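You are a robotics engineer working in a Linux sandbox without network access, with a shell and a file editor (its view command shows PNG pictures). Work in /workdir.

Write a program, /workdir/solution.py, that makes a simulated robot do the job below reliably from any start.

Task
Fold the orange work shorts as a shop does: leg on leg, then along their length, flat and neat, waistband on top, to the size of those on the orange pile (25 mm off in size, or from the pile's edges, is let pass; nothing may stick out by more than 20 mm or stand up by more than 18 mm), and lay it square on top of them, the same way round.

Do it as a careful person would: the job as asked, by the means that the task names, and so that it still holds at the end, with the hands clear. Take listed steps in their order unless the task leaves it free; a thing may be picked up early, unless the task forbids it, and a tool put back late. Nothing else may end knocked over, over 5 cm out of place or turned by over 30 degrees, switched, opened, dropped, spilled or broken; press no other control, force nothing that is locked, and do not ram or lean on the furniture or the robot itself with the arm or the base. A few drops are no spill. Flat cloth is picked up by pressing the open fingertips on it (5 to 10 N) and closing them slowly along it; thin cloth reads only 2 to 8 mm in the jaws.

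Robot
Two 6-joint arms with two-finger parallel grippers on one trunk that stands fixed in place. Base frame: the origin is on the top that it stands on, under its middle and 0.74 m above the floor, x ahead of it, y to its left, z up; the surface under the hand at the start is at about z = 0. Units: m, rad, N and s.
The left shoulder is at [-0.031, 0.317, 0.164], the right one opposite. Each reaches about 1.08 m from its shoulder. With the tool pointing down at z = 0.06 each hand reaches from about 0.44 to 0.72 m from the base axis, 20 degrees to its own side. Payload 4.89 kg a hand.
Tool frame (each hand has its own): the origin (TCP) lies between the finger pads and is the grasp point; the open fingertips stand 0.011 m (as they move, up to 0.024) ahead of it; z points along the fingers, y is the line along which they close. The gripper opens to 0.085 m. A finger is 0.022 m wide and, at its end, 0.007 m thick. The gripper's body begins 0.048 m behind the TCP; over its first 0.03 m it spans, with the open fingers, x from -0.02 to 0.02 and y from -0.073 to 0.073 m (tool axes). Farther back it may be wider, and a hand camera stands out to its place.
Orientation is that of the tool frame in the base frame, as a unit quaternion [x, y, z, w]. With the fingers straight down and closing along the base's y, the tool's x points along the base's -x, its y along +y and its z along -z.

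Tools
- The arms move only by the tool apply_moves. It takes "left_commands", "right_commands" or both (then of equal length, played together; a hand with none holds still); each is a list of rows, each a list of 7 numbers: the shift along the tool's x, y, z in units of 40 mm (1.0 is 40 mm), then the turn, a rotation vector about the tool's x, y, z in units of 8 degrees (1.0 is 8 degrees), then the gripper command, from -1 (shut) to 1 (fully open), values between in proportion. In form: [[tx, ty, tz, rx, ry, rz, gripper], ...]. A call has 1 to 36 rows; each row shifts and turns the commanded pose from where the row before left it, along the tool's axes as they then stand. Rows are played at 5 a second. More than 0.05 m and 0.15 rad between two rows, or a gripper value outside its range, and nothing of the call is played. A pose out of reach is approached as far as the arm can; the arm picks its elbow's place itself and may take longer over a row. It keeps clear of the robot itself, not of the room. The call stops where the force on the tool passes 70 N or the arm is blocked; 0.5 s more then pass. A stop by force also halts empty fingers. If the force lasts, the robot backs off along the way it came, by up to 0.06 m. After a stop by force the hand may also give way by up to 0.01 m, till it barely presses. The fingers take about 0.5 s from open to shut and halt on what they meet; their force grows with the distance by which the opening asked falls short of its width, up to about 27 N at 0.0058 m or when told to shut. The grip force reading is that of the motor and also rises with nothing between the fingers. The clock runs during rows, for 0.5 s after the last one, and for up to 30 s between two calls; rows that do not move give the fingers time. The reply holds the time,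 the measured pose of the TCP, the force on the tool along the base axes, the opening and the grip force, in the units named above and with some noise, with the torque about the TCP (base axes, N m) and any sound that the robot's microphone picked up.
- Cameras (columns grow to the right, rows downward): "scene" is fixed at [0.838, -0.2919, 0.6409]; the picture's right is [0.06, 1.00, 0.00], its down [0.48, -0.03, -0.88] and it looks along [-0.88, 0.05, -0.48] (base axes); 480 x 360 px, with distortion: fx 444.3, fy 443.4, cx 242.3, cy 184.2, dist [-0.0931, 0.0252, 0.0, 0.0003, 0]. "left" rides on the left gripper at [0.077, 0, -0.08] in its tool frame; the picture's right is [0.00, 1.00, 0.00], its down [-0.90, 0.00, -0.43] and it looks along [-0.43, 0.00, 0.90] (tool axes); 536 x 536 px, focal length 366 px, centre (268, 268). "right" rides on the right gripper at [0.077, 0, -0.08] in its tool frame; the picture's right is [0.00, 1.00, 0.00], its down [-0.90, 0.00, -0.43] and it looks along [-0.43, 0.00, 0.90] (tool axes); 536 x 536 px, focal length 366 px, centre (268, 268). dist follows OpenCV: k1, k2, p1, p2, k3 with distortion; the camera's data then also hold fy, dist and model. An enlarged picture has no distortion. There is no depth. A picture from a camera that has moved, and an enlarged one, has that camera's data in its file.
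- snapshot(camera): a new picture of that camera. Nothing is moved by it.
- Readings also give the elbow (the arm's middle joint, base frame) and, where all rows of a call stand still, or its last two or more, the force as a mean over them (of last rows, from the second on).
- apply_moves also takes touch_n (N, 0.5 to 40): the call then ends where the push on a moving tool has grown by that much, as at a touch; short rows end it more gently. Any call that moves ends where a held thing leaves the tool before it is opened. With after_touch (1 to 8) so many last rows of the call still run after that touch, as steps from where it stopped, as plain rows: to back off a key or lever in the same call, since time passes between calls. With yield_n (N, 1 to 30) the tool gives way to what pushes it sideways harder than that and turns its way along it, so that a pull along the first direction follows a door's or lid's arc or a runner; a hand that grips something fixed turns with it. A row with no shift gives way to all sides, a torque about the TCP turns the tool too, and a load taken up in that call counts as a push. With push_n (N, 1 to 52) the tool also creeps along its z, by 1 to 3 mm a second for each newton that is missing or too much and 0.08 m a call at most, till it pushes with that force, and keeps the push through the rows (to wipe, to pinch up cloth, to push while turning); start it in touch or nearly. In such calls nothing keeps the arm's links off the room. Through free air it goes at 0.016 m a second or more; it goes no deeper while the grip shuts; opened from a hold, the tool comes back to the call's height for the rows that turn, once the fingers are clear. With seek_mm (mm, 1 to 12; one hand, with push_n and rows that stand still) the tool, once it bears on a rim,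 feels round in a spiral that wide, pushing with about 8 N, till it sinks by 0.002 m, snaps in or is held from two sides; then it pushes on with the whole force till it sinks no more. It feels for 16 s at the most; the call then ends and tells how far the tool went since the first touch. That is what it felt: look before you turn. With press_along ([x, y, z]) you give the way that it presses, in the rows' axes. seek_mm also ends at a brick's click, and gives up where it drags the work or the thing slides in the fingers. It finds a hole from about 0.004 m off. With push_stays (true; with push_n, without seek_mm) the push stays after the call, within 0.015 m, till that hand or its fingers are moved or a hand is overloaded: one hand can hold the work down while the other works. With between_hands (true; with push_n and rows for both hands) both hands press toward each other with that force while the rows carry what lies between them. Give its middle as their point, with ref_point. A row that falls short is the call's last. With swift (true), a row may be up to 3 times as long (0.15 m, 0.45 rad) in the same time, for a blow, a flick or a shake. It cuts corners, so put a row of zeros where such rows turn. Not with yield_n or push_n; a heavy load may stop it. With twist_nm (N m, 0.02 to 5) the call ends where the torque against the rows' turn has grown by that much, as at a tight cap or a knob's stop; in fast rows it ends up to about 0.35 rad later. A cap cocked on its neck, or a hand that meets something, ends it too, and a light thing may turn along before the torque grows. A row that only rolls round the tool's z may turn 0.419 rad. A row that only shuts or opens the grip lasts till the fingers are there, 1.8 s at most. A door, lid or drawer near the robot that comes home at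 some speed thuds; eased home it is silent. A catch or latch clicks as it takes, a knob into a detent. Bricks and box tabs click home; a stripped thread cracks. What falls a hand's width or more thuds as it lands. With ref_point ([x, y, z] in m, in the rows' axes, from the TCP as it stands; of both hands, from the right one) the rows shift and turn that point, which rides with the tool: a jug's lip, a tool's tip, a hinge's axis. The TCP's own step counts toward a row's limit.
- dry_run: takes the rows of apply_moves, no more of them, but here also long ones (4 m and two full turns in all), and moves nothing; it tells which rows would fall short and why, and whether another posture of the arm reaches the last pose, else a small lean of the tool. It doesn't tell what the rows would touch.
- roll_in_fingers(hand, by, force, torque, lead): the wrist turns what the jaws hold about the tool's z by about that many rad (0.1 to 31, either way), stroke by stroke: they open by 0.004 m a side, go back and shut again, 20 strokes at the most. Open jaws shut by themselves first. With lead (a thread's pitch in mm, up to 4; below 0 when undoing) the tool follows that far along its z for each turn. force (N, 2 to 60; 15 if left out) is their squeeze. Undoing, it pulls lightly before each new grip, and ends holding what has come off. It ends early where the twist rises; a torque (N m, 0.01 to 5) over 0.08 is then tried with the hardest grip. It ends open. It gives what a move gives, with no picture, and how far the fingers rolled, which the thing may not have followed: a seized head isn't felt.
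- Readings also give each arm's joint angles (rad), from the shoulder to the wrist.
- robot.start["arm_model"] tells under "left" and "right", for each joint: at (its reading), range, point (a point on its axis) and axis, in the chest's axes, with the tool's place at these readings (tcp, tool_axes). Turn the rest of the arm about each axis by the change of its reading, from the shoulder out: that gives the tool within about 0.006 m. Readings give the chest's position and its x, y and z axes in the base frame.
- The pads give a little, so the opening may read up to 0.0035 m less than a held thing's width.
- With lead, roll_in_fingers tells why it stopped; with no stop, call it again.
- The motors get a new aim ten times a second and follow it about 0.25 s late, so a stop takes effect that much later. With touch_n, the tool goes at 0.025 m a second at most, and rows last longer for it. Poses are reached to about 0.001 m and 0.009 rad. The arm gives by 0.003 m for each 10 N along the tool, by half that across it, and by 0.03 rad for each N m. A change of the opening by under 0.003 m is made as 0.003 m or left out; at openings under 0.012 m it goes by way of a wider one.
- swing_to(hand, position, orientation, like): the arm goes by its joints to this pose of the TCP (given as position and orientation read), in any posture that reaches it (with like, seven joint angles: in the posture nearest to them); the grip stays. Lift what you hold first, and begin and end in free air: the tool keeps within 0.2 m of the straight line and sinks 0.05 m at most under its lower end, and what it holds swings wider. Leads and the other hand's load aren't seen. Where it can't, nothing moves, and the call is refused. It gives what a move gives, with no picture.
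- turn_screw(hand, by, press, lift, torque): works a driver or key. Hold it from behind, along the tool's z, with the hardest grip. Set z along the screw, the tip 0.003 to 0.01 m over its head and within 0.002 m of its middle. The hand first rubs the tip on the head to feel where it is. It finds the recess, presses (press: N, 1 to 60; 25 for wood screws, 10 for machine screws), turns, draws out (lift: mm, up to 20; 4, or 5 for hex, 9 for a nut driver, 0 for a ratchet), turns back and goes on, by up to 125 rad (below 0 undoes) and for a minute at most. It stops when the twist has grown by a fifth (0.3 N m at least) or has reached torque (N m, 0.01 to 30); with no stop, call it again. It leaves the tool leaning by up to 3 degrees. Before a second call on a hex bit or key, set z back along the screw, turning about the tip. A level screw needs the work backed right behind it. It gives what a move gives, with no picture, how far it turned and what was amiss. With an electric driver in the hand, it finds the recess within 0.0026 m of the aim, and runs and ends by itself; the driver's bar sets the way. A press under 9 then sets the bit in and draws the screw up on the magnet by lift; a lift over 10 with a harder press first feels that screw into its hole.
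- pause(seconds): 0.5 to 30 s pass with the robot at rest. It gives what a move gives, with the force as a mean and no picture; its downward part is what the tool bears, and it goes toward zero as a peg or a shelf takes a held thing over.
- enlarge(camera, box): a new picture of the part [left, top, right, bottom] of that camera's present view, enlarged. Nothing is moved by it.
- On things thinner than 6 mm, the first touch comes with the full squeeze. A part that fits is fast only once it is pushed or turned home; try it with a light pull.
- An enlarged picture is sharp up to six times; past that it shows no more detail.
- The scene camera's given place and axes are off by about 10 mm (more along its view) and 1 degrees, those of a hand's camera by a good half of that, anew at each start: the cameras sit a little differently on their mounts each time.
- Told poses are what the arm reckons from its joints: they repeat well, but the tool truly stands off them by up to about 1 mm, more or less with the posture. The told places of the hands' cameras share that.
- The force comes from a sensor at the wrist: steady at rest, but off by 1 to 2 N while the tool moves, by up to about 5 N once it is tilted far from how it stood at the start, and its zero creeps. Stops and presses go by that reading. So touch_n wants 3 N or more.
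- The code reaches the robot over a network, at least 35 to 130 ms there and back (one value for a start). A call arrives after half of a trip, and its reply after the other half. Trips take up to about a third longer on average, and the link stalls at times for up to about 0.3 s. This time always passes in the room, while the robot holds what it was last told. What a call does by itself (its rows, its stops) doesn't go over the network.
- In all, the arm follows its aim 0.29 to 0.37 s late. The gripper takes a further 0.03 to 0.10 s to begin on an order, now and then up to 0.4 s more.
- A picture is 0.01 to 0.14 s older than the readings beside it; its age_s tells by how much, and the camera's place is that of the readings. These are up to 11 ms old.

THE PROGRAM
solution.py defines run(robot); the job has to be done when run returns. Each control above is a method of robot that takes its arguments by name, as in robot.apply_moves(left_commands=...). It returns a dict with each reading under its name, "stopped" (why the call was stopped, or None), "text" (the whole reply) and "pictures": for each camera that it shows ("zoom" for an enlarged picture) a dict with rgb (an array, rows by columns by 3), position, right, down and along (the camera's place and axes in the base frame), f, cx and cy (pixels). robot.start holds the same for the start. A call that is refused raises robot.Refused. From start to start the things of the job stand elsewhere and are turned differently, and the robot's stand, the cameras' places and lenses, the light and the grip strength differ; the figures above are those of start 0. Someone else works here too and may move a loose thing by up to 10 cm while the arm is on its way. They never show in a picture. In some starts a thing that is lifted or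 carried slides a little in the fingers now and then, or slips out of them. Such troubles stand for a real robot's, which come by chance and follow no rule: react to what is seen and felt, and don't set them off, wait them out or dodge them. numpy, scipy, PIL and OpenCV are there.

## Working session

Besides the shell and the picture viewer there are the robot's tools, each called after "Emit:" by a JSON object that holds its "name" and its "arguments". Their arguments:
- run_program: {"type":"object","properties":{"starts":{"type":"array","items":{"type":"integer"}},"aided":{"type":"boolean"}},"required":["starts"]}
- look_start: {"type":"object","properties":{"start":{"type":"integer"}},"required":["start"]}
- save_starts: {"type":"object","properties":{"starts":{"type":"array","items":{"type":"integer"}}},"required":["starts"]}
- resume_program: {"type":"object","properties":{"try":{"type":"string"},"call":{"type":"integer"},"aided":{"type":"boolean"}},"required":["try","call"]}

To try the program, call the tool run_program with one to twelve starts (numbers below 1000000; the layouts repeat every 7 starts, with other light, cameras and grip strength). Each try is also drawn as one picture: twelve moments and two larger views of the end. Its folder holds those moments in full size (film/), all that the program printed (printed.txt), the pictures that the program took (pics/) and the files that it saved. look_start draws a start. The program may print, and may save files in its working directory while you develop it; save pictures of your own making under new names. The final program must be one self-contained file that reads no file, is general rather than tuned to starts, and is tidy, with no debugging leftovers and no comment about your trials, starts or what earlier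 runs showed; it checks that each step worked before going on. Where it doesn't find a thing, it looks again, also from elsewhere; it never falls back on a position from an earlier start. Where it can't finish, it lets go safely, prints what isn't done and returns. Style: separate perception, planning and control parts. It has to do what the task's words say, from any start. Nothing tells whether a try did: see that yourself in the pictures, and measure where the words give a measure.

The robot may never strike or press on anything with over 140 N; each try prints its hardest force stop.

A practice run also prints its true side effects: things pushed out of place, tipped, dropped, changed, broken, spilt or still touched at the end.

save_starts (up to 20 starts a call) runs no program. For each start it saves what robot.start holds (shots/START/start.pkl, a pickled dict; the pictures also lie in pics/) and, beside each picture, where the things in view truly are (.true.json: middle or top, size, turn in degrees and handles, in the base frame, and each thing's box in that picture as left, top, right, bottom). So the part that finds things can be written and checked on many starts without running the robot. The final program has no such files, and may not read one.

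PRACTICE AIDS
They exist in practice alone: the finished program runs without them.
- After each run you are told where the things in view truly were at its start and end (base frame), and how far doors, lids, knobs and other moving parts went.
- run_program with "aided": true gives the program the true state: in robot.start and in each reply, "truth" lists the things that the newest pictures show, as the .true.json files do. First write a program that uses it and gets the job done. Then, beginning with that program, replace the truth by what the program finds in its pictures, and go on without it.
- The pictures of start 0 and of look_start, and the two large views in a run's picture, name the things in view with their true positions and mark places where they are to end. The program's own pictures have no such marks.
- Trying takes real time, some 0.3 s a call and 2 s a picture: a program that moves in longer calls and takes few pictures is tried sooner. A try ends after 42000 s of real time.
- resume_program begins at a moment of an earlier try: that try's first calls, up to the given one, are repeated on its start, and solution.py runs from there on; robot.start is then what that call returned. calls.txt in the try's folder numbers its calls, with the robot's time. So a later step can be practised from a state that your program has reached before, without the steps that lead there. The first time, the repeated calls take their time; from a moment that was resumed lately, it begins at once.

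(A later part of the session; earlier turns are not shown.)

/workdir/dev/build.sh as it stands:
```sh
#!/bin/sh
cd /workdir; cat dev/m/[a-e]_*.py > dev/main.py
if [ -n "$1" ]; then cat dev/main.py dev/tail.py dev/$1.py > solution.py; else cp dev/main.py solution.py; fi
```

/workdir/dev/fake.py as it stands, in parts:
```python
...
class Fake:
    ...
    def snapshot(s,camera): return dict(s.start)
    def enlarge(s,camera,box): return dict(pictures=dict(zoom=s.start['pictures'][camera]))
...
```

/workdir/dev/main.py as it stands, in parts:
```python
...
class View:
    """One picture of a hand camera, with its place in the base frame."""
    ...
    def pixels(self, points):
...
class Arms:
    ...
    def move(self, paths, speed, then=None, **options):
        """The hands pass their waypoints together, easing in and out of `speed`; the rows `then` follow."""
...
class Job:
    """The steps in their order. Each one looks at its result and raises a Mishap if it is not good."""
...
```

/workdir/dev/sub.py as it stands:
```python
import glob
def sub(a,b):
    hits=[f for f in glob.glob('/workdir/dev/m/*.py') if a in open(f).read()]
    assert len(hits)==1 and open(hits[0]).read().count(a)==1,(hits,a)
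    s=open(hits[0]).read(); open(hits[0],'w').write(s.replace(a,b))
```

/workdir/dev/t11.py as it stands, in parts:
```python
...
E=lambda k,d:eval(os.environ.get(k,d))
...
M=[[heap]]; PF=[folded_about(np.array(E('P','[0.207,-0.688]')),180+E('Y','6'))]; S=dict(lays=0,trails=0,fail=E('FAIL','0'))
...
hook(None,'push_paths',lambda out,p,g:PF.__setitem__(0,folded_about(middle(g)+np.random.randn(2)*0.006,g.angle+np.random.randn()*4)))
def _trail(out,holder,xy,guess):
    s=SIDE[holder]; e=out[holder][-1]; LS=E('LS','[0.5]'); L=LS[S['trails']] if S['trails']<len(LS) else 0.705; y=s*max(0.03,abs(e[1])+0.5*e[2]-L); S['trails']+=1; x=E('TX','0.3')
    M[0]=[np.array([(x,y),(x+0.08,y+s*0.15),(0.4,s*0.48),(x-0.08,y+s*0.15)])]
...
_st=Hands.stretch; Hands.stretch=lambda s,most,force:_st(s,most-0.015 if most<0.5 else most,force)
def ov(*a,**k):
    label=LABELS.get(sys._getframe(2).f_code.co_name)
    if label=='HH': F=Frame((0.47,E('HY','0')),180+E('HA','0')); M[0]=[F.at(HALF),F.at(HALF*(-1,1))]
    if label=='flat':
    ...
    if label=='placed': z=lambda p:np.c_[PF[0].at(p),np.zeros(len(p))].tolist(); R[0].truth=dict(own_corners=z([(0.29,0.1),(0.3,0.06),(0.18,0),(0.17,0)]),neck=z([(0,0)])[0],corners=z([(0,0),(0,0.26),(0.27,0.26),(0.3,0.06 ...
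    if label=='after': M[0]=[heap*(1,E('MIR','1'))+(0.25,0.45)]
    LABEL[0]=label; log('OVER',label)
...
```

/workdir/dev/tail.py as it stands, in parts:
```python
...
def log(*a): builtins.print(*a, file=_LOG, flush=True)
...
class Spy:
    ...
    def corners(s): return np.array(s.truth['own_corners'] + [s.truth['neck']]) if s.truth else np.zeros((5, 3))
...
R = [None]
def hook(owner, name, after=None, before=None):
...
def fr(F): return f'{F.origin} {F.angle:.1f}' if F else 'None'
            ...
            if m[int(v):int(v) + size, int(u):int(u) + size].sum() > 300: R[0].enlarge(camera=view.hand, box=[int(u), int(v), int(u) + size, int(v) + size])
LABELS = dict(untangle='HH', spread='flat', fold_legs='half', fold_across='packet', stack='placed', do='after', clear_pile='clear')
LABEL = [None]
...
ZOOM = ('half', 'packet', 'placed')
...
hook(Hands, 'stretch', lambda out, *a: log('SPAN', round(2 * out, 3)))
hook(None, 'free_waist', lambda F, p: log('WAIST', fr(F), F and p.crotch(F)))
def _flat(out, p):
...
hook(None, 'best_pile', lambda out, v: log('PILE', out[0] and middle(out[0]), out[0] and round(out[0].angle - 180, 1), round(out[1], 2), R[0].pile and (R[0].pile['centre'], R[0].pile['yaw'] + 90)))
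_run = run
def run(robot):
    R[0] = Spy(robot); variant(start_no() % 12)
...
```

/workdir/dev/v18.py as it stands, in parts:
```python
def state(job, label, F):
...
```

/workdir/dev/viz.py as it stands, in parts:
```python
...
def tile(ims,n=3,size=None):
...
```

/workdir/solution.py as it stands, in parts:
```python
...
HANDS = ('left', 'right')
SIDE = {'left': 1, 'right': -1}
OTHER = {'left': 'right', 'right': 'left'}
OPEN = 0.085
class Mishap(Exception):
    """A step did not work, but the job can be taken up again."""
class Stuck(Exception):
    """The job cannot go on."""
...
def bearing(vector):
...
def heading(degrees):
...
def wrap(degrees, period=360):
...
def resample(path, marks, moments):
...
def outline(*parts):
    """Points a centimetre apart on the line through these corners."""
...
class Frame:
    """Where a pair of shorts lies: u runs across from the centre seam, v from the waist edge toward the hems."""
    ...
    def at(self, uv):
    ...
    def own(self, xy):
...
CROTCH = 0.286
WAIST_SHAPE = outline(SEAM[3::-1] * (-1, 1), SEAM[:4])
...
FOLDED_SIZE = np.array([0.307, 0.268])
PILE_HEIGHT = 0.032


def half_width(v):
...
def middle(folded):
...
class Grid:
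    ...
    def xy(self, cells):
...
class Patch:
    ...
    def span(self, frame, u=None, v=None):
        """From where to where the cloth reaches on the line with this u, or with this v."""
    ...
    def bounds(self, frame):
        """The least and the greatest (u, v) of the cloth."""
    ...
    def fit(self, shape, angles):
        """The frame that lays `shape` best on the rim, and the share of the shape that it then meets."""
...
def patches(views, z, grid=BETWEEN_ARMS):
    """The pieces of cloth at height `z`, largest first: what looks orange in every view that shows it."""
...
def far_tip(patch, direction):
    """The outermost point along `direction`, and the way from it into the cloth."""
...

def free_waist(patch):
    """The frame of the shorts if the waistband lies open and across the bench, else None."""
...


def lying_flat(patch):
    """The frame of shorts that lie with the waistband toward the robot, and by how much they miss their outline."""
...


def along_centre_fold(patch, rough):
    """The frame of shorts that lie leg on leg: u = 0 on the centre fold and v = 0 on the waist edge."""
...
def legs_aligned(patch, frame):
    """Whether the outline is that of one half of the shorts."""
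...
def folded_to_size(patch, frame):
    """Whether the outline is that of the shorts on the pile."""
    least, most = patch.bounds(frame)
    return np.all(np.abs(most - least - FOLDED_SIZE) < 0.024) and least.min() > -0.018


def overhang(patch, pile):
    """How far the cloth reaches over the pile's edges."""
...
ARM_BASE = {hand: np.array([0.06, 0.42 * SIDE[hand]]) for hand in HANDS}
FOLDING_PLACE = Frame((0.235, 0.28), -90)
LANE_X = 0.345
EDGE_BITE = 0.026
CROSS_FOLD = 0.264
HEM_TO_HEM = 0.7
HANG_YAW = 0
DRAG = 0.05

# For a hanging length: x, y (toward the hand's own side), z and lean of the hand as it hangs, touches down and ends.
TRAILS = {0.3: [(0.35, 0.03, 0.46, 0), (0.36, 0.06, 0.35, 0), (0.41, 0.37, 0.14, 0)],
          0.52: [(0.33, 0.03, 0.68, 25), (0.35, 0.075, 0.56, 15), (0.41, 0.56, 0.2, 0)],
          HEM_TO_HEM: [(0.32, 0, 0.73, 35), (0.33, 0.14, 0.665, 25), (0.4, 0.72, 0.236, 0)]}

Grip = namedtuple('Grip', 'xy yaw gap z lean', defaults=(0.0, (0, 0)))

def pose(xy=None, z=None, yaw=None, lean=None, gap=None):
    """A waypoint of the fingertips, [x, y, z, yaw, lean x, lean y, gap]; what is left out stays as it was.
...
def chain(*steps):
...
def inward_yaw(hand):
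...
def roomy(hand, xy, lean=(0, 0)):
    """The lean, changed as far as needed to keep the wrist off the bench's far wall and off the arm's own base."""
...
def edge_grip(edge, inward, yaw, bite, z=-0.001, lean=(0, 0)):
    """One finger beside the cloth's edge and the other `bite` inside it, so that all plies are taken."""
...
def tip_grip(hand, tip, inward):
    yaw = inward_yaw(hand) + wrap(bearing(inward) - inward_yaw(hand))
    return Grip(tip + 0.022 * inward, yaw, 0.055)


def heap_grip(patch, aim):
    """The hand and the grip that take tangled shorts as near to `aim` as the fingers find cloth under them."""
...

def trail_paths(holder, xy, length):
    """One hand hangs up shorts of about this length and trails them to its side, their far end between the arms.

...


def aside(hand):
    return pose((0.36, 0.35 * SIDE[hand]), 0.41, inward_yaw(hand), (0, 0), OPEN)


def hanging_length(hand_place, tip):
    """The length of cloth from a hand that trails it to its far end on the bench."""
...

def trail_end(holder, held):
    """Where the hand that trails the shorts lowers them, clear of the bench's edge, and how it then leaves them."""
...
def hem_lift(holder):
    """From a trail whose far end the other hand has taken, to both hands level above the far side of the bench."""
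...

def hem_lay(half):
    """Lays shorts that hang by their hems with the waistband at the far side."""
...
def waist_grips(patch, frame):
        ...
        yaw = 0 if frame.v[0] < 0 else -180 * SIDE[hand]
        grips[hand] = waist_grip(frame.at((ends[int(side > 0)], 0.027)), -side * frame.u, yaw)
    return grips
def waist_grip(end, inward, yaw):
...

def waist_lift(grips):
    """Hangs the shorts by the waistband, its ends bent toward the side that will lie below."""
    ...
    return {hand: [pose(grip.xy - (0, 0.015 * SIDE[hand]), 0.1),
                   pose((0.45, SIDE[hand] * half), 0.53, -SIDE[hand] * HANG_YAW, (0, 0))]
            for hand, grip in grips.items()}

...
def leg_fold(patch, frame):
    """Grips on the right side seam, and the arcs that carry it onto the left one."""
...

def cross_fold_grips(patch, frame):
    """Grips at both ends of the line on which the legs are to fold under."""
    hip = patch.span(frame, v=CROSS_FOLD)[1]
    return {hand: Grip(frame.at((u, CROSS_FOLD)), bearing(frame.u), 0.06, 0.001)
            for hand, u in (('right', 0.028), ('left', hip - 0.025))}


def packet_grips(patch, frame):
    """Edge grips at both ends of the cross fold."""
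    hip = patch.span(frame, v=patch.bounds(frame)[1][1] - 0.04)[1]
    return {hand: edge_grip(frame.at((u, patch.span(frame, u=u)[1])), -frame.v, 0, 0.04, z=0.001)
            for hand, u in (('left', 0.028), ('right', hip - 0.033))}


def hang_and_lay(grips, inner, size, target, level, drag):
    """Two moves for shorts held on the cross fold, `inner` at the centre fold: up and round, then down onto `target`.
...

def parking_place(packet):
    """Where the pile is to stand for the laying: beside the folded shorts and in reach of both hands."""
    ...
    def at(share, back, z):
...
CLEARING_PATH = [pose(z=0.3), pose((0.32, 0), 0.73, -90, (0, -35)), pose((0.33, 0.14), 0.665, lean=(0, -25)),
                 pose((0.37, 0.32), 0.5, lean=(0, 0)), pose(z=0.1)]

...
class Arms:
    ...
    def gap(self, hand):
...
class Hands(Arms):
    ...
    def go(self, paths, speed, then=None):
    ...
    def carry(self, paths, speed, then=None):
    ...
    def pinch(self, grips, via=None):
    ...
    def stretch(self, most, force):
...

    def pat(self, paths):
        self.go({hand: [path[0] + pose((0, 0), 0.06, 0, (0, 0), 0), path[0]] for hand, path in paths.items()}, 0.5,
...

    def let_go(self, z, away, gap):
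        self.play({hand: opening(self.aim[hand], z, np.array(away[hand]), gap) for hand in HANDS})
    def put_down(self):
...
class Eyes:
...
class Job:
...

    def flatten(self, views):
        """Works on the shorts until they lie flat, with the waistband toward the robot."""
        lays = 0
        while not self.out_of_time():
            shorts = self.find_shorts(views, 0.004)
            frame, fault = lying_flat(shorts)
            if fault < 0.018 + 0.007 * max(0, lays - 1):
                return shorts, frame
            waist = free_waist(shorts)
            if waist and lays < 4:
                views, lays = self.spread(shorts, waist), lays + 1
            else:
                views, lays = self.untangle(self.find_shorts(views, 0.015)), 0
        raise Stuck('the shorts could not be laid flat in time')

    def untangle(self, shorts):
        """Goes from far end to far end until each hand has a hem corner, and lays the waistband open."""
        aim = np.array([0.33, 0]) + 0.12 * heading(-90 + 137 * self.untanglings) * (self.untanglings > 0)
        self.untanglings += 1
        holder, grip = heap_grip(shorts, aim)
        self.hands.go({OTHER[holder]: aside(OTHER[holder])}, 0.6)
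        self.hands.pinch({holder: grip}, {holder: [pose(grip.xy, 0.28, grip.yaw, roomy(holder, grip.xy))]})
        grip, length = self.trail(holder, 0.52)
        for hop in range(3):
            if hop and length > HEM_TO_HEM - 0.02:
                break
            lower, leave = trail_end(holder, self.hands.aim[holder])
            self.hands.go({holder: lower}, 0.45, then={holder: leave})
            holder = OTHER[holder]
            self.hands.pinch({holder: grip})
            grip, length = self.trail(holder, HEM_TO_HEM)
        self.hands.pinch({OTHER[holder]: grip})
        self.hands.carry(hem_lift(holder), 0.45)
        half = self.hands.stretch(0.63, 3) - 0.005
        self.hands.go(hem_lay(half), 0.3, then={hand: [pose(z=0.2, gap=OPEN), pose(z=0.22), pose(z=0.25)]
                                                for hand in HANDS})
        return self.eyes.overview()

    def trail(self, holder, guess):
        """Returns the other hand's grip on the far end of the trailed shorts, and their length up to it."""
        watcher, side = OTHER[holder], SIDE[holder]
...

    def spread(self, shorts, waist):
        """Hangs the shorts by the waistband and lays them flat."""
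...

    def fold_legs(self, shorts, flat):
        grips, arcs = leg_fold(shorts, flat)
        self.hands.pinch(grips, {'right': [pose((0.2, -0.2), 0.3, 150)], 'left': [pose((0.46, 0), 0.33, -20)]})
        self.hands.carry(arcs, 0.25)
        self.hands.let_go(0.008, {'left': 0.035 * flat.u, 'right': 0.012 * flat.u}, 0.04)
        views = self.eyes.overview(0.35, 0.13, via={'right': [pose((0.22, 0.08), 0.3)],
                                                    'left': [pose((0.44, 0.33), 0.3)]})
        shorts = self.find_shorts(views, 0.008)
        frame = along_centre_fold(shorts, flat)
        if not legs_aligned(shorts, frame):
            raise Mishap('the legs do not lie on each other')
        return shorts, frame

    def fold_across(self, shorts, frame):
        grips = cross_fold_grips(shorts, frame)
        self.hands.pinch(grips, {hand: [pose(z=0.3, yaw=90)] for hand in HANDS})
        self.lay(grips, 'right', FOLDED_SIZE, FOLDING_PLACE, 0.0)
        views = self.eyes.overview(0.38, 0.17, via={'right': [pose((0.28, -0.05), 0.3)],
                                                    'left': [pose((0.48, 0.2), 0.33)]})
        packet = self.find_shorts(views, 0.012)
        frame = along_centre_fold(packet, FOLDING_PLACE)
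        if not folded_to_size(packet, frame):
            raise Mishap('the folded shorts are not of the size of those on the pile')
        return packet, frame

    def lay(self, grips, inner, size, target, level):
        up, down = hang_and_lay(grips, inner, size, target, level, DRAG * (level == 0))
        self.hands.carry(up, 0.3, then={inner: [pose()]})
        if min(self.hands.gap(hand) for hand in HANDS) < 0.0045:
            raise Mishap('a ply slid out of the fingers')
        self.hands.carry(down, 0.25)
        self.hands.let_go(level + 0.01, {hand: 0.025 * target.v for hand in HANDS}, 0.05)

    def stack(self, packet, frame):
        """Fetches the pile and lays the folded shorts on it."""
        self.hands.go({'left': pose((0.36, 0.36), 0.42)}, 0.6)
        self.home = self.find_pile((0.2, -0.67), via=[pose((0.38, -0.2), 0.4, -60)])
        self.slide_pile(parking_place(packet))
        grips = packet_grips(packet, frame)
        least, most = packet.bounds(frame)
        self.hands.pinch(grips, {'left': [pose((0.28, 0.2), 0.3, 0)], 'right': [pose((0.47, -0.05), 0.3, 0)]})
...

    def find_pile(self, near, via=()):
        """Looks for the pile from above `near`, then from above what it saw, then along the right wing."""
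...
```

```bash
cd /workdir; cp -r dev/m dev/old/m18; cat > /tmp/ed.py <<'E'
exec(open('/workdir/dev/sub.py').read())
def between(a,b,new):
    hits=[f for f in glob.glob('/workdir/dev/m/*.py') if a in open(f).read()]; assert len(hits)==1,(hits,a)
    s=open(hits[0]).read(); i=s.index(a); j=s.index(b,i); open(hits[0],'w').write(s[:i]+new+s[j:])
between('CROSS_FOLD = 0.264','Grip = namedtuple','''CROSS_FOLD = 0.26
HEM_TO_HEM = 0.7

# For a hanging length: x, y, z and lean of the right hand as the shorts hang, as they touch down and at the end.
TRAILS = {0.3: [(0.35, -0.03, 0.46, 0), (0.36, -0.06, 0.35, 0), (0.41, -0.37, 0.14, 0)],
          0.52: [(0.33, -0.03, 0.68, 25), (0.35, -0.075, 0.56, 15), (0.41, -0.56, 0.2, 0)],
          HEM_TO_HEM: [(0.32, 0, 0.73, 35), (0.33, -0.14, 0.665, 25), (0.4, -0.72, 0.236, 0)]}

''')
sub('FOLDING_PLACE = Frame((0.235, 0.28), -90)','FOLDING_PLACE = Frame((0.235, 0.278), -90)')
sub('''    yaw = inward_yaw(hand) + wrap(bearing(inward) - inward_yaw(hand))
''','''    yaw = inward_yaw(hand) + wrap(bearing(inward) - inward_yaw(hand), 180)
''')
between('def trail_paths(','def aside(','''def trail_paths(xy, length):
    """The right hand hangs up shorts of about this length and trails them to its side, their far end between the arms.

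    The left hand makes room and then comes back to look at that end.
    """
    course = resample(np.reshape(list(TRAILS.values()), (3, -1)), list(TRAILS), [length]).reshape(3, 4)
    lift = pose(0.4 * np.array(xy) + (0.2, -0.06), 0.28 + 0.3 * max(0, -xy[1] - 0.2), lean=(0, 0))
    return {'right': [lift, *(pose((x, y), z, 90, (0, lean)) for x, y, z, lean in course)],
            'left': [aside('left'), pose(), pose(), pose((0.36, 0), 0.35)]}


''')
between('def trail_end(','def hem_lay(','''def hem_lift():
    """From a trail whose far end the left hand has taken, to both hands level above the far side of the bench."""
    return {'right': [pose((0.4, -0.55), 0.43), pose((0.49, -0.27), 0.52, 90)],
            'left': [pose((0.4, -0.02), 0.28), pose((0.49, 0.27), 0.52, -90, (0, 0))]}


''')
between("        grips[hand] = waist_grip(","def waist_lift(",'''        grips[hand] = edge_grip(frame.at((ends[int(side > 0)], 0.027)), -side * frame.u, yaw, 0.022, z=0)
    return grips


''')
sub('''0.1),
                   pose((0.45, SIDE[hand] * half), 0.53, -SIDE[hand] * HANG_YAW, (0, 0))]''','''0.1), pose((0.45, SIDE[hand] * half), 0.53, 0, (0, 0))]''')
between('def cross_fold_grips(','def packet_grips(','''def cross_fold_grips(patch, frame):
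    """Grips at both ends of the line on which the legs are to fold under.

    The line slants a little, which swings the hems out to the width of the shorts on the pile.
    """
    slope = np.clip((FOLDED_SIZE[0] - patch.bounds(frame)[1][0]) / 0.4, 0, 0.06)
    hip = patch.span(frame, v=CROSS_FOLD)[1]
    return {hand: Grip(frame.at((u, CROSS_FOLD + slope * (u - hip / 2))), bearing(frame.u), 0.06, 0.001)
            for hand, u in (('right', 0.028), ('left', hip - 0.025))}


''')
between('def hang_and_lay(','def parking_place(','''def hang_and_lay(grips, source, target, level, drag):
    """Two moves for shorts held on the cross fold: up and round, then down, from the frame `source` to `target`.

    The hands lead as they sink, so the legs come to lie below and the waistband on top.
    """
    inner, outer = sorted(grips, key=lambda hand: source.own(grips[hand].xy)[0])
    start, line = (grips[inner].xy + grips[outer].xy) / 2, grips[outer].xy - grips[inner].xy
    half = np.linalg.norm(line) / 2 + 0.001
    first, turn = bearing(line), wrap(target.angle - source.angle)

    def bar(xy, z, share=1.0, tilt=0):
        angle = first + share * turn
        ends = {inner: -heading(angle), outer: heading(angle)}
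        return {hand: pose(xy + half * end, z, angle, roomy(hand, xy + half * end, tilt * target.v - 3 * end))
                for hand, end in ends.items()}

    u, v = source.own(start) - WAIST_CREEP
    length = FOLDED_SIZE[1] + 0.008
    hang = target.at((u, v - length - drag + 0.03))
    up = chain({hand: pose(z=0.15) for hand in HANDS}, bar(start, 0.32, 0),
               bar(np.minimum((start + hang) / 2, (0.4, np.inf)), 0.34, 0.5), bar(hang, level + length + 0.03))
    down = chain(bar(target.at((u, v - length - drag)), level + length - 0.02),
                 bar(target.at((u, v - length / 2)), level + length / 2 + 0.015),
                 bar(target.at((u, v)), level + 0.02, tilt=-13))
    return up, down


def square_on(pile, packet, frame):
    """Where the frame of the folded shorts is to come, for them to lie in the middle of the pile."""
    return Frame(pile.at(PILE_MIDDLE - np.mean(packet.bounds(frame), axis=0)), pile.angle)


def pat(hand, xy, z, yaw, lean=(0, 0), gap=0.02):
    return [pose(xy, z + 0.045, yaw, roomy(hand, xy, lean), gap), pose(z=z + 0.012), pose(z=z), pose(),
            pose(z=z + 0.045)]


def pats(hand, corners, z):
    """Presses the cloth flat along the line through these corners, with both fingertips on that line."""
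    line = outline(corners)
    count = int(np.ceil(len(line) / 5.4))
    path = []
    for i in ((np.arange(count) + 0.5) * (len(line) - 1) / count).astype(int):
        along = bearing(line[min(i + 2, len(line) - 1)] - line[max(i - 1, 0)])
        path += pat(hand, line[i], z, inward_yaw(hand) / 2 + wrap(along + 90 - inward_yaw(hand) / 2, 180))
    return path


def band_end(u):
    return [(u, -0.002), (u, 0.044)]


def flat_pats(patch, frame):
    """Presses out the pleats that the fingers left in both ends of the waistband."""
    ends = dict(zip(('right', 'left'), patch.span(frame, v=0.025)))
    return {hand: pats(hand, frame.at(band_end(u - 0.009 * SIDE[hand])), 0) for hand, u in ends.items()}


def leg_fold_pats(patch, frame):
    """Presses the centre fold, leaning away from the robot's post at the waistband, and then the side seam."""
    beside_post = [row for v in (0.018, 0.04) for row in pat('right', frame.at((0.007, v)), -0.001, 0, (-28, 0), 0.001)]
    seam = [(patch.span(frame, v=v)[1] - 0.012, v) for v in (0.01, 0.04, 0.09, 0.15)]
    return ({'right': beside_post + pats('right', frame.at([(0.009, 0.08), (0.009, CROSS_FOLD - 0.03)]), 0)},
            {'left': pats('left', frame.at([(seam[0][0], -0.002), *seam[1:]]), 0.001)})


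def stack_pats(packet, frame, target):
    """Presses the folded shorts, once they lie at `target`: side seam, cross fold and centre fold."""
    end = packet.span(frame, v=0.025)[1] - 0.01
    hip = packet.span(frame, v=CROSS_FOLD - 0.03)[1] - 0.02
    fold = [(u, packet.span(frame, u=min(max(u, 0.03), hip - 0.02))[1] - 0.016) for u in (hip, 0.004)]
    lines = band_end(end), [(end + 0.01, 0.05), (0.23, 0.16), fold[0]], fold, [(0.008, fold[1][1]), (0.008, 0)]
    return {'right': [row for line in lines for row in pats('right', target.at(line), PILE_HEIGHT + 0.004)]}


''')
sub('''CROSS_FOLD = 0.26
''','''CROSS_FOLD = 0.26
WAIST_CREEP = np.array([0.008, 0.014])
''')
sub('''PILE_HEIGHT = 0.032
''','''PILE_MIDDLE = np.array([0.154, 0.131])
PILE_HEIGHT = 0.032
''')
between('def free_waist(','def lying_flat(','''def free_waist(patch, slack):
    """The frame of the shorts if the waistband lies open, at its full width and across the bench, else None."""
    frame, match = patch.fit(WAIST_SHAPE, [*range(-45, 46, 5), *range(135, 226, 5)])
    if np.ptp(patch.span(frame, v=0.009)) < 2 * half_width(0) - 0.008 - slack:
        return None
    crotch = patch.crotch(frame)
    if crotch is None:
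        return frame if match > 0.7 else None
    return frame if match > 0.5 and crotch > CROTCH - 0.03 else None


''')
sub('''    return np.all(np.abs(most - least - FOLDED_SIZE) < 0.024) and least.min() > -0.018''','''    excess = most - least - FOLDED_SIZE
    return excess.min() > -0.014 and excess.max() < 0.028 and least.min() > -0.018''')
between('    def pat(self, paths):','    def let_go(','''    def press(self, paths):
        """Plays these pats; a hand that has none waits aside."""
        for hand in set(HANDS) - set(paths):
            self.go({hand: [pose(z=max(self.aim[hand][2], 0.2)), aside(hand)]}, 0.6)
        self.go({hand: [path[0] + pose((0, 0), 0.06, 0, (0, 0), 0), path[0]] for hand, path in paths.items()}, 0.5,
                then={hand: [*path, pose(z=path[-1][2] + 0.1)] for hand, path in paths.items()})

''')
between('    def flatten(self','    def spread(','''    def flatten(self, views):
        """Works on the shorts until they lie flat, with the waistband toward the robot."""
        lays = 0
        while not self.out_of_time():
            slack = 0.003 * max(0, self.untanglings - 1)
            shorts = self.find_shorts(views, 0.004)
            frame, fault = lying_flat(shorts)
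            if fault < 0.018 + slack:
                return shorts, frame
            waist = free_waist(shorts, slack)
            if waist and lays < 2:
                views, lays = self.spread(shorts, waist), lays + 1
            else:
                views, lays = self.untangle(self.find_shorts(views, 0.015)), 0
        raise Stuck('the shorts could not be laid flat in time')

    def untangle(self, shorts):
        """Goes from far end to far end until each hand has a hem corner, and lays the waistband open."""
        aim = np.array([0.33, 0]) + 0.12 * heading(-90 + 137 * self.untanglings) * (self.untanglings > 0)
        self.untanglings += 1
        hand, grip = heap_grip(shorts, aim)
        self.hands.go({OTHER[hand]: aside(OTHER[hand])}, 0.6)
        self.hands.pinch({hand: grip}, {hand: [pose(grip.xy, 0.28, grip.yaw, roomy(hand, grip.xy))]})
        if hand == 'left':
            self.hands.carry({hand: [pose(z=0.3), pose((0.36, 0), lean=(0, 0))]}, 0.4)
            self.hands.put_down()
            return self.eyes.overview()
        end, length = self.trail(0.52)
        for hop in range(5):
            if hop and length > HEM_TO_HEM - 0.02:
                break
            lower = pose((0.43, max(-0.45, self.hands.aim['right'][1])), 0.14)
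            self.hands.go({'right': lower, 'left': aside('left')}, 0.45,
                          then={'right': [pose(z=0.17, gap=OPEN), pose(z=0.2), pose(z=0.27)]})
            self.hands.pinch({'right': tip_grip('right', *end)})
            end, length = self.trail(HEM_TO_HEM)
        self.hands.pinch({'left': tip_grip('left', *end)})
        self.hands.carry(hem_lift(), 0.45)
        half = self.hands.stretch(0.63, 3) - 0.005
        self.hands.go(hem_lay(half), 0.3, then={hand: [pose(z=0.2, gap=OPEN), pose(z=0.22), pose(z=0.25)]
                                                for hand in HANDS})
        return self.eyes.overview()

    def trail(self, length):
        """Trails the shorts so that their far end is in reach of both hands; returns it and their length up to it."""
        for _ in range(3):
            self.hands.carry(trail_paths(self.hands.aim['right'][:2], length), 0.45, then={'right': [pose()]})
            pieces = patches(self.eyes.look('left'), 0.004)
            if not pieces:
                length -= 0.25
                continue
            tip, inward = far_tip(pieces[0], np.array([0, 1]))
            length = hanging_length(self.hands.aim['right'], tip)
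            if tip[1] > -0.25:
                return (tip, inward), length
        raise Mishap('the end of the trailed shorts is out of reach')

''')
between('    def fold_legs(self','    def find_pile(','''    def fold_legs(self, shorts, flat):
        self.hands.press(flat_pats(shorts, flat))
        grips, arcs = leg_fold(shorts, flat)
        self.hands.pinch(grips, {'right': [pose((0.22, -0.22), 0.2, 150, (0, 0))],
                                 'left': [pose((0.42, 0.08), 0.3, -20, (0, 0))]})
        self.hands.carry(arcs, 0.25)
        self.hands.let_go(0.008, {'left': 0.035 * flat.u, 'right': 0.012 * flat.u}, 0.04)
        via = {'right': [pose((0.22, 0.08), 0.3)], 'left': [pose((0.44, 0.33), 0.3)]}
        for paths in leg_fold_pats(*self.check_legs(flat, via)):
            self.hands.press(paths)
        return self.check_legs(flat, {hand: [pose(z=0.35)] for hand in HANDS})

    def check_legs(self, flat, via):
        shorts = self.find_shorts(self.eyes.overview(0.35, 0.13, via=via), 0.008)
        frame = along_centre_fold(shorts, flat)
        if not legs_aligned(shorts, frame):
            raise Mishap('the legs do not lie on each other')
        return shorts, frame

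    def fold_across(self, shorts, frame):
        grips = cross_fold_grips(shorts, frame)
        self.hands.pinch(grips, {hand: [pose(z=0.3, yaw=90)] for hand in HANDS})
        self.lay(grips, frame, FOLDING_PLACE, level=0, drag=0.05)
        views = self.eyes.overview(0.38, 0.17, via={'right': [pose((0.28, -0.05), 0.3)],
                                                    'left': [pose((0.48, 0.2), 0.33)]})
        packet = self.find_shorts(views, 0.012)
        frame = along_centre_fold(packet, FOLDING_PLACE)
        if not folded_to_size(packet, frame):
            raise Mishap('the folded shorts are not of the size of those on the pile')
        return packet, frame

    def lay(self, grips, source, target, level, drag):
        up, down = hang_and_lay(grips, source, target, level, drag)
        self.hands.carry(up, 0.3, then={'left': [pose()]})
        if min(self.hands.gap(hand) for hand in HANDS) < 0.0045:
            raise Mishap('a ply slid out of the fingers')
        self.hands.carry(down, 0.25)
        self.hands.let_go(level + 0.01, {hand: 0.025 * target.v for hand in HANDS}, 0.05)

    def stack(self, packet, frame):
        """Fetches the pile, lays the folded shorts on it and presses them flat."""
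        self.hands.go({'left': pose((0.36, 0.36), 0.42)}, 0.6)
        self.home = self.find_pile((0.2, -0.67), via=[pose((0.38, -0.2), 0.4, -60)])
        self.slide_pile(parking_place(packet))
        grips, target = packet_grips(packet, frame), square_on(self.pile, packet, frame)
        self.hands.pinch(grips, {'left': [pose((0.28, 0.2), 0.3, 0)], 'right': [pose((0.47, -0.05), 0.3, 0)]})
        self.lay(grips, frame, target, level=PILE_HEIGHT, drag=0)
        self.hands.press(stack_pats(packet, frame, target))
        views = self.eyes.overview(*middle(self.pile), via={hand: [pose(z=0.35)] for hand in HANDS})
        if overhang(self.find_shorts(views, PILE_HEIGHT + 0.012), self.pile) > 0.02:
            raise Mishap('the shorts do not lie square on the pile')
        self.stacked = True

''')
sub('''pose((0.37, 0.32), 0.5, lean=(0, 0))''','''pose((0.37, 0.27), 0.5, lean=(0, 0))''')
E
python3 /tmp/ed.py; sh dev/build.sh; python3 -m pyflakes solution.py 2>/dev/null; awk 'length>120' solution.py; cat dev/fake.py | head -70
```

```text
"""Kinematic stand-in for the robot: checks reach and clearance of a script without cloth."""
import sys,pickle,numpy as np,cv2
exec(open('/workdir/dev/lib.py').read()); exec(open('/workdir/dev/kin.py').read())
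class Fake:
    class Refused(Exception): pass
    def __init__(s,start=0,reading=None):
        s.start=pickle.load(open(f'/workdir/shots/{start}/start.pkl','rb')); s.ch={h:Chain(s.start,h) for h in('left','right')}
        if reading: s.start.update(reading)
        s.q={h:joints(s.start,h) for h in s.ch}; s.state=dict(s.start); s.t=0; s.truth=None
    def apply_moves(s,left_commands=None,right_commands=None,**kw):
        cmd={h:c for h,c in(('left',left_commands),('right',right_commands)) if c}; n=len(next(iter(cmd.values())))
        pose={h:s.ch[h].fk(s.q[h])[:2] for h in cmd}; worst={}
        for k in range(n):
            for h in cmd:
                r=np.array(cmd[h][k]); p,R=pose[h]; lim=3 if kw.get('swift') else 1
                assert np.linalg.norm(r[:3])*0.04<=0.05*lim and (np.linalg.norm(r[3:6])*np.radians(8)<=0.15*lim or np.abs(r[:5]).max()<1e-3),r
                pose[h]=(p+R@r[:3]*0.04,R@Rot.from_rotvec(r[3:6]*np.radians(8)).as_matrix())
                q,e=s.ch[h].ik(*pose[h],s.q[h]); dq=np.abs(q-s.q[h]).max(); s.q[h]=q
                B=s.ch[h].balls(q); g=room_gap(B); g['reach']=-e if e>0.002 else 1; g['self']=self_gap(B); g['dq']=0.35-dq if dq>0.35 else 1; g['sing']=abs(np.sin(q[4]))*0.15
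                for a,b in g.items(): worst[h[0]+'.'+a]=min(worst.get(h[0]+'.'+a,(9,0)),(round(float(b),3),k))
                s.state[h+'_finger_gap']=round(0.0425*(r[6]+1),4)
            worst['pair']=min(worst.get('pair',(9,0)),(round(float(pair_gap(*(s.ch[h].balls(s.q[h]) for h in s.ch))),3),k))
        bad={k:v for k,v in worst.items() if v[0]<0.02}
        for h in s.ch:
            p,R=s.ch[h].fk(s.q[h])[:2]; s.state[h+'_position']=p.round(4).tolist(); s.state[h+'_orientation']=Rot.from_matrix(R).as_quat().tolist()
            s.state[h+'_joint angles']=np.insert(s.q[h],2,0).round(3).tolist()
        print('   q',*(s.q[h].round(2) for h in cmd),'  !!!! '+str(bad) if bad else '')
        s.t+=n*0.2+0.5; s.state['time']=s.t; s.state['truth']=s.truth
        return dict(s.state)
    def snapshot(s,camera): return dict(s.start)
    def enlarge(s,camera,box): return dict(pictures=dict(zoom=s.start['pictures'][camera]))
    def pause(s,seconds): s.t+=seconds; return dict(s.state)
```

```bash
cd /workdir; cat > /tmp/ed.py <<'E'
exec(open('/workdir/dev/sub.py').read())
sub('''        self.go({hand: [path[0] + pose((0, 0), 0.06, 0, (0, 0), 0), path[0]] for hand, path in paths.items()}, 0.5,
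                then={hand: [*path, pose(z=path[-1][2] + 0.1)] for hand, path in paths.items()})
''','''        if self.move({hand: [path[0] + pose((0, 0), 0.06, 0, (0, 0), 0), path[0]] for hand, path in paths.items()}, 0.5,
                     then={hand: [*path, pose(z=path[-1][2] + 0.1)] for hand, path in paths.items()}):
            self.go({hand: pose(z=0.2) for hand in paths}, 0.3)
''')
s=open('/workdir/dev/tail.py').read()
s=s.replace("fold_legs='half'","check_legs='half'").replace("hook(None, 'free_waist', lambda F, p: log('WAIST', fr(F), F and p.crotch(F)))","hook(None, 'free_waist', lambda F, p, slack: log('WAIST', fr(F), F and p.crotch(F), F and np.ptp(p.span(F, v=0.009))))")
s=s.replace("_run = run\n","""def state(label, hand='right'):
    R[0].snapshot(camera=hand); C = R[0].corners(); T = R[0].truth or {}
    log('STATE', label, 'WC', np.linalg.norm(C[2:4, :2] - C[4, :2], axis=1), 'z', C[:, 2], 'top', T.get('top_z'))
def scene_zoom(xy, label, z=0.04):
    p = R[0].start['pictures']['scene']; v = View(p, 'left', 0); c = v.pixels(np.r_[xy, z]); box = np.r_[c - (90, 67), c + (90, 67)].round().astype(int)
    box += np.tile(np.clip(-box[:2], 0, None) - np.clip(box[2:] - (480, 360), 0, None), 2)
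    log('SCENE', label); R[0].enlarge(camera='scene', box=box.tolist())
_run = run
""")
open('/workdir/dev/tail.py','w').write(s)
s=open('/workdir/dev/t11.py').read()
s=s.replace("def _trail(out,holder,xy,guess):\n    s=SIDE[holder]","def _trail(out,xy,guess):\n    holder='right'; s=SIDE[holder]")
s=s.replace("    if label=='after': M[0]=[heap*(1,E('MIR','1'))+(0.25,0.45)]","    if label=='after': M[0]=[heap*(1,E('MIR','1'))+(0.25,0.45)]")
s=s.replace("def ov(*a,**k):\n    label=LABELS.get(sys._getframe(2).f_code.co_name)","def ov(*a,**k):\n    label=LABELS.get(sys._getframe(2).f_code.co_name)\n    if label=='HH' and M[0][0][:,1].min()>0.15: M[0]=[heap+(0.25,0.15)]; return")
open('/workdir/dev/t11.py','w').write(s)
E
python3 /tmp/ed.py; cat > dev/v19.py <<'E'
def variant(k):
    global PATIENCE, ZOOM, pat, leg_fold_pats, stack_pats
    PATIENCE = 150; ZOOM = ('packet', 'placed'); J = {}
    if k % 3 == 2:
        _pat = pat
        def pat(*a, **kw): p = _pat(*a, **kw); return p[:4] + [pose()] * 3 + p[4:]
    def before_press(H, paths): state('before', list(paths)[0])
    hook(Hands, 'press', lambda out, H, paths: state('after ' + '+'.join(paths), list(paths)[0]), before_press)
    if k % 3 == 1:
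        _lf = leg_fold_pats
        def leg_fold_pats(p, F):
            u = p.span(F, v=0.025)[1]; path = pats('left', F.at(band_end(u - 0.03)), 0.003); xy = path[0][:2]
            sweep = path[:4] + [pose(xy + F.u * d) for d in (0.008, 0.016, 0.024, 0.024)] + path[4:]
            a, b = _lf(p, F); return a, {'left': sweep}, b
    def before_stack(job, packet, F):
        if k >= 6:
            hip = packet.span(F, v=CROSS_FOLD - 0.03)[1] - 0.02
            fold = [(u, packet.span(F, u=min(max(u, 0.03), hip - 0.02))[1] - 0.016) for u in (hip, 0.004)]
            job.hands.press({'right': pats('right', F.at(fold), 0.004)})
            views = job.eyes.overview(0.38, 0.17, via={h: [pose(z=0.35)] for h in HANDS})
            packet = job.find_shorts(views, 0.012); F = along_centre_fold(packet, FOLDING_PLACE); folded_to_size(packet, F)
        return packet, F
    hook(None, 'stack_pats', lambda out, *a: J.update(args=a))
    _stack = Job.stack
    def stack(job, *a):
        try: _stack(job, *before_stack(job, *a))
        except Mishap as e:
            if 'square' not in str(e): raise
            log('SAY not square')
        job.stacked = True; scene_zoom(job.pile.at((0.15, 0.1)), 'placed')
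        path = stack_pats(*J['args'])['right']; n = len(pat('right', (0.3, 0), 0, 0)); path = [r - pose((0, 0), 0.003, 0, (0, 0), 0) for r in path]
        for a, b in ((0, 1), (1, 5), (5, 10), (10, 99)): job.hands.press({'right': path[a * n:b * n]})
        views = job.eyes.overview(*middle(job.pile), via={h: [pose(z=0.35)] for h in HANDS}); overhang(job.find_shorts(views, PILE_HEIGHT + 0.012), job.pile)
        scene_zoom(job.pile.at((0.15, 0.1)), 'again')
    Job.stack = stack
    global folded_to_size
    _a = folded_to_size
    folded_to_size = lambda p, F: _a(p, F) or np.all(np.abs(np.diff(p.bounds(F), axis=0) - FOLDED_SIZE) < 0.04)
E
sh dev/build.sh v19; for k in 0 1 8; do echo k=$k; ST=$k python3 dev/t11.py 2>&1 | grep -E '!!!!|^(SAY|CRASH|Taking|Not|The)|Error|line'; done
```

```text
k=0
  !!!! {'r.bracket': (0.014, 9)} ['do', 'fold_legs', 'press']
  !!!! {'pair': (0.033, 1)} ['fold_across', 'lay', 'carry']
The shorts lie folded on the pile.
k=1
  !!!! {'r.bracket': (0.014, 9)} ['do', 'fold_legs', 'press']
  !!!! {'pair': (0.033, 1)} ['fold_across', 'lay', 'carry']
The shorts lie folded on the pile.
k=8
  !!!! {'r.bracket': (0.014, 9)} ['do', 'fold_legs', 'press']
  !!!! {'pair': (0.033, 1)} ['fold_across', 'lay', 'carry']
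The shorts lie folded on the pile.
```

```bash
cd /workdir; f() { echo "-- $*"; env "$@" python3 dev/t11.py 2>&1 | grep -E '!!!!|^(SAY|CRASH|Taking|Not|The)|Error|line'; }; f ST=0 LS="[0.3,0.3,0.65,0.62]" TX=0.22 & f ST=0 TX=0.47 RELAY=1 FY=-0.02 FA=2; wait; f ST=0 MIR=-2.5 P="[0.075,-0.68]" Y=-12 & f ST=0 FY=0.02 FA=-3 HA=8 HY=0.05; wait
```

```text
-- ST=0 TX=0.47 RELAY=1 FY=-0.02 FA=2
-- ST=0 LS=[0.3,0.3,0.65,0.62] TX=0.22
  !!!! {'r.bracket': (0.014, 9)} ['do', 'fold_legs', 'press']
  !!!! {'pair': (0.033, 1)} ['fold_across', 'lay', 'carry']
The shorts lie folded on the pile.
  !!!! {'r.bracket': (0.014, 9)} ['do', 'fold_legs', 'press']
  !!!! {'pair': (0.034, 1)} ['fold_across', 'lay', 'carry']
The shorts lie folded on the pile.
-- ST=0 FY=0.02 FA=-3 HA=8 HY=0.05
-- ST=0 MIR=-2.5 P=[0.075,-0.68] Y=-12
  !!!! {'r.bracket': (0.014, 9)} ['do', 'fold_legs', 'press']
The shorts lie folded on the pile.
  !!!! {'l.reach': (-0.341, 12), 'pair': (-0.022, 12)} ['do', 'flatten', 'spread', 'pinch']
CRASH Traceback (most recent call last):
  File "<string>", line 1216, in run
  File "<string>", line 1119, in run
  File "<string>", line 927, in do
  File "<string>", line 954, in flatten
  File "<string>", line 1004, in spread
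  File "<string>", line 810, in carry
  File "<string>", line 805, in go
  File "<string>", line 746, in move
  File "<string>", line 757, in play
  File "<string>", line 768, in send
  File "<string>", line 1147, in call
  File "<string>", line 13, in apply_moves
AssertionError: [-0.217 -0.008 -0.936 -0.009 -0.     8.095 -1.   ]
  File "/workdir/dev/t11.py", line 39, in <module>
  File "<string>", line 1216, in run
  File "<string>", line 1119, in run
  File "<string>", line 927, in do
  File "<string>", line 954, in flatten
  File "<string>", line 1004, in spread
  File "<string>", line 810, in carry
  File "<string>", line 805, in go
  File "<string>", line 746, in move
  File "<string>", line 757, in play
  File "<string>", line 768, in send
  File "<string>", line 1147, in call
  File "<string>", line 13, in apply_moves
AssertionError: [-0.217 -0.008 -0.936 -0.009 -0.     8.095 -1.   ]
```

```bash
cd /workdir; ST=0 FY=0.02 FA=-3 HA=8 HY=0.05 python3 dev/t11.py 2>&1 | grep -vE 'snap|^  File' | cut -c1-200 | tail -22 | head -18
```

```text
STATE before WC [0.18 0.17] z [0. 0. 0. 0. 0.] top 0
[100] t=181.3 (2 rows 181.3s, real 0) | l [0.36  0.35  0.421] F[0.0, 0.0, 0.0] g85.0 | r [ 0.23  -0.144  0.202] F[0.0, 0.0, 0.0] g20.0  
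[101] t=189.0 (36 rows 7.7s, real 0) | l [0.36  0.35  0.421] F[0.0, 0.0, 0.0] g85.0 | r [ 0.44  -0.035  0.102] F[0.0, 0.0, 0.0] g20.0  
[102] t=189.7 (1 rows 0.7s, real 0) | l [0.36  0.35  0.421] F[0.0, 0.0, 0.0] g85.0 | r [ 0.439 -0.035  0.202] F[0.0, 0.0, 0.0] g20.0  
STATE after right WC [0.18 0.17] z [0. 0. 0. 0. 0.] top 0
OVER placed
[104] t=191.6 (7 rows 191.6s, real 0) | l [ 0.353 -0.04   0.461] F[0.0, 0.0, 0.0] g85.0 | r [ 0.353 -0.34   0.461] F[0.0, 0.0, 0.0] g85.0  
OVER placed
PLACED 0.001 [-0.001 -0.001] [0.302 0.268] H,W,C [ 0.29   0.099  0.3    0.059  0.18  -0.     0.17  -0.    -0.     0.001] z [0. 0. 0. 0. 0.] top 0 open None box [-0.     0.001  0.001  0.261  0.271  0.2
SCENE again
[108] t=193.1 (5 rows 193.1s, real 0) | l [0.36  0.42  0.361] F[0.0, 0.0, 0.0] g85.0 | r [ 0.353 -0.34   0.461] F[0.0, 0.0, 0.0] g85.0  
[109] t=196.4 (14 rows 3.3s, real 0) | l [0.36  0.42  0.361] F[0.0, 0.0, 0.0] g85.0 | r [ 0.33  -0.     0.019] F[0.0, 0.0, 0.0] g85.0  
[110] t=200.9 (20 rows 4.5s, real 0) | l [0.36  0.42  0.361] F[0.0, 0.0, 0.0] g85.0 | r [ 0.335 -0.49   0.214] F[0.0, 0.0, 0.0] g85.0  
[111] t=202.4 (5 rows 1.5s, real 0) | l [0.36  0.42  0.361] F[0.0, 0.0, 0.0] g85.0 | r [ 0.335 -0.631  0.461] F[0.0, 0.0, 0.0] g85.0  
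PILE [ 0.334 -0.671] 5.1 1.0 None
[113] t=205.1 (11 rows 205.1s, real 0) | l [0.36  0.42  0.361] F[0.0, 0.0, 0.0] g85.0 | r [ 0.503 -0.656  0.019] F[0.0, 0.0, 0.0] g85.0  
[114] t=207.8 (11 rows 2.7s, real 0) | l [0.36  0.42  0.361] F[0.0, 0.0, 0.0] g85.0 | r [ 0.377 -0.67   0.211] F[0.0, 0.0, 0.0] g85.0  
[115] t=209.7 (7 rows 1.9s, real 0) | l [0.36  0.42  0.361] F[0.0, 0.0, 0.0] g85.0 | r [ 0.25  -0.638  0.461] F[0.0, 0.0, 0.0] g85.0  
```

```bash
cd /workdir; cat > /tmp/ed.py <<'E'
exec(open('/workdir/dev/sub.py').read())
sub('''    """The frame of the shorts if the waistband lies open, at its full width and across the bench, else None."""''','''    """The frame of the shorts if the waistband lies open, at its full width and between the arms, else None."""''')
sub('''    if np.ptp(patch.span(frame, v=0.009)) < 2 * half_width(0) - 0.008 - slack:
''','''    in_reach = 0.085 < frame.origin[0] < 0.54 and abs(frame.origin[1]) < 0.1
    if not in_reach or np.ptp(patch.span(frame, v=0.009)) < 2 * half_width(0) - 0.008 - slack:
''')
E
python3 /tmp/ed.py; sh dev/build.sh v19; f() { echo "-- $*"; env "$@" python3 dev/t11.py 2>&1 | grep -E '!!!!|^(SAY|CRASH|Taking|Not|The|GRASP)|Error|line'; };  f ST=0 MIR=-2.5 P="[0.075,-0.68]" Y=-12
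```

```text
-- ST=0 MIR=-2.5 P=[0.075,-0.68] Y=-12
GRASP left [0.176 0.222] 0.069
GRASP left [0.422 0.372] 0.041
GRASP left [0.366 0.392] 0.041
GRASP left [0.424 0.372] 0.041
GRASP left [0.41  0.376] 0.041
GRASP left [0.416 0.374] 0.041
GRASP left [0.426 0.372] 0.041
GRASP left [0.344 0.4  ] 0.041
GRASP left [0.422 0.372] 0.041
GRASP left [0.422 0.372] 0.041
GRASP left [0.366 0.392] 0.041
GRASP left [0.426 0.372] 0.041
GRASP left [0.388 0.384] 0.041
GRASP left [0.422 0.372] 0.041
GRASP left [0.426 0.372] 0.041
GRASP left [0.344 0.4  ] 0.041
GRASP left [0.422 0.372] 0.041
GRASP left [0.422 0.372] 0.041
GRASP left [0.388 0.384] 0.041
GRASP left [0.426 0.372] 0.041
GRASP left [0.366 0.392] 0.041
GRASP left [0.422 0.372] 0.041
GRASP left [0.422 0.372] 0.041
GRASP left [0.344 0.4  ] 0.041
GRASP left [0.422 0.372] 0.041
GRASP left [0.41  0.376] 0.041
GRASP left [0.41  0.376] 0.041
GRASP left [0.426 0.372] 0.041
GRASP left [0.344 0.4  ] 0.041
GRASP left [0.422 0.372] 0.041
GRASP left [0.422 0.372] 0.041
GRASP left [0.366 0.392] 0.041
GRASP left [0.426 0.372] 0.041
GRASP left [0.388 0.384] 0.041
GRASP left [0.422 0.372] 0.041
GRASP left [0.426 0.372] 0.041
GRASP left [0.344 0.4  ] 0.041
GRASP left [0.422 0.372] 0.041
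GRASP left [0.422 0.372] 0.041
GRASP left [0.388 0.384] 0.041
GRASP left [0.426 0.372] 0.041
GRASP left [0.366 0.392] 0.041
GRASP left [0.422 0.372] 0.041
GRASP left [0.422 0.372] 0.041
GRASP left [0.344 0.4  ] 0.041
GRASP left [0.422 0.372] 0.041
GRASP left [0.41  0.376] 0.041
GRASP left [0.41  0.376] 0.041
GRASP left [0.426 0.372] 0.041
GRASP left [0.344 0.4  ] 0.041
GRASP left [0.422 0.372] 0.041
GRASP left [0.422 0.372] 0.041
GRASP left [0.366 0.392] 0.041
GRASP left [0.426 0.372] 0.041
GRASP left [0.388 0.384] 0.041
GRASP left [0.422 0.372] 0.041
GRASP left [0.426 0.372] 0.041
GRASP left [0.344 0.4  ] 0.041
GRASP left [0.422 0.372] 0.041
GRASP left [0.422 0.372] 0.041
GRASP left [0.388 0.384] 0.041
GRASP left [0.426 0.372] 0.041
GRASP left [0.366 0.392] 0.041
GRASP left [0.422 0.372] 0.041
GRASP left [0.424 0.372] 0.041
GRASP left [0.344 0.4  ] 0.041
GRASP left [0.422 0.372] 0.041
GRASP left [0.416 0.374] 0.041
Not done: the shorts are not folded on the pile, because the shorts could not be laid flat in time.
```

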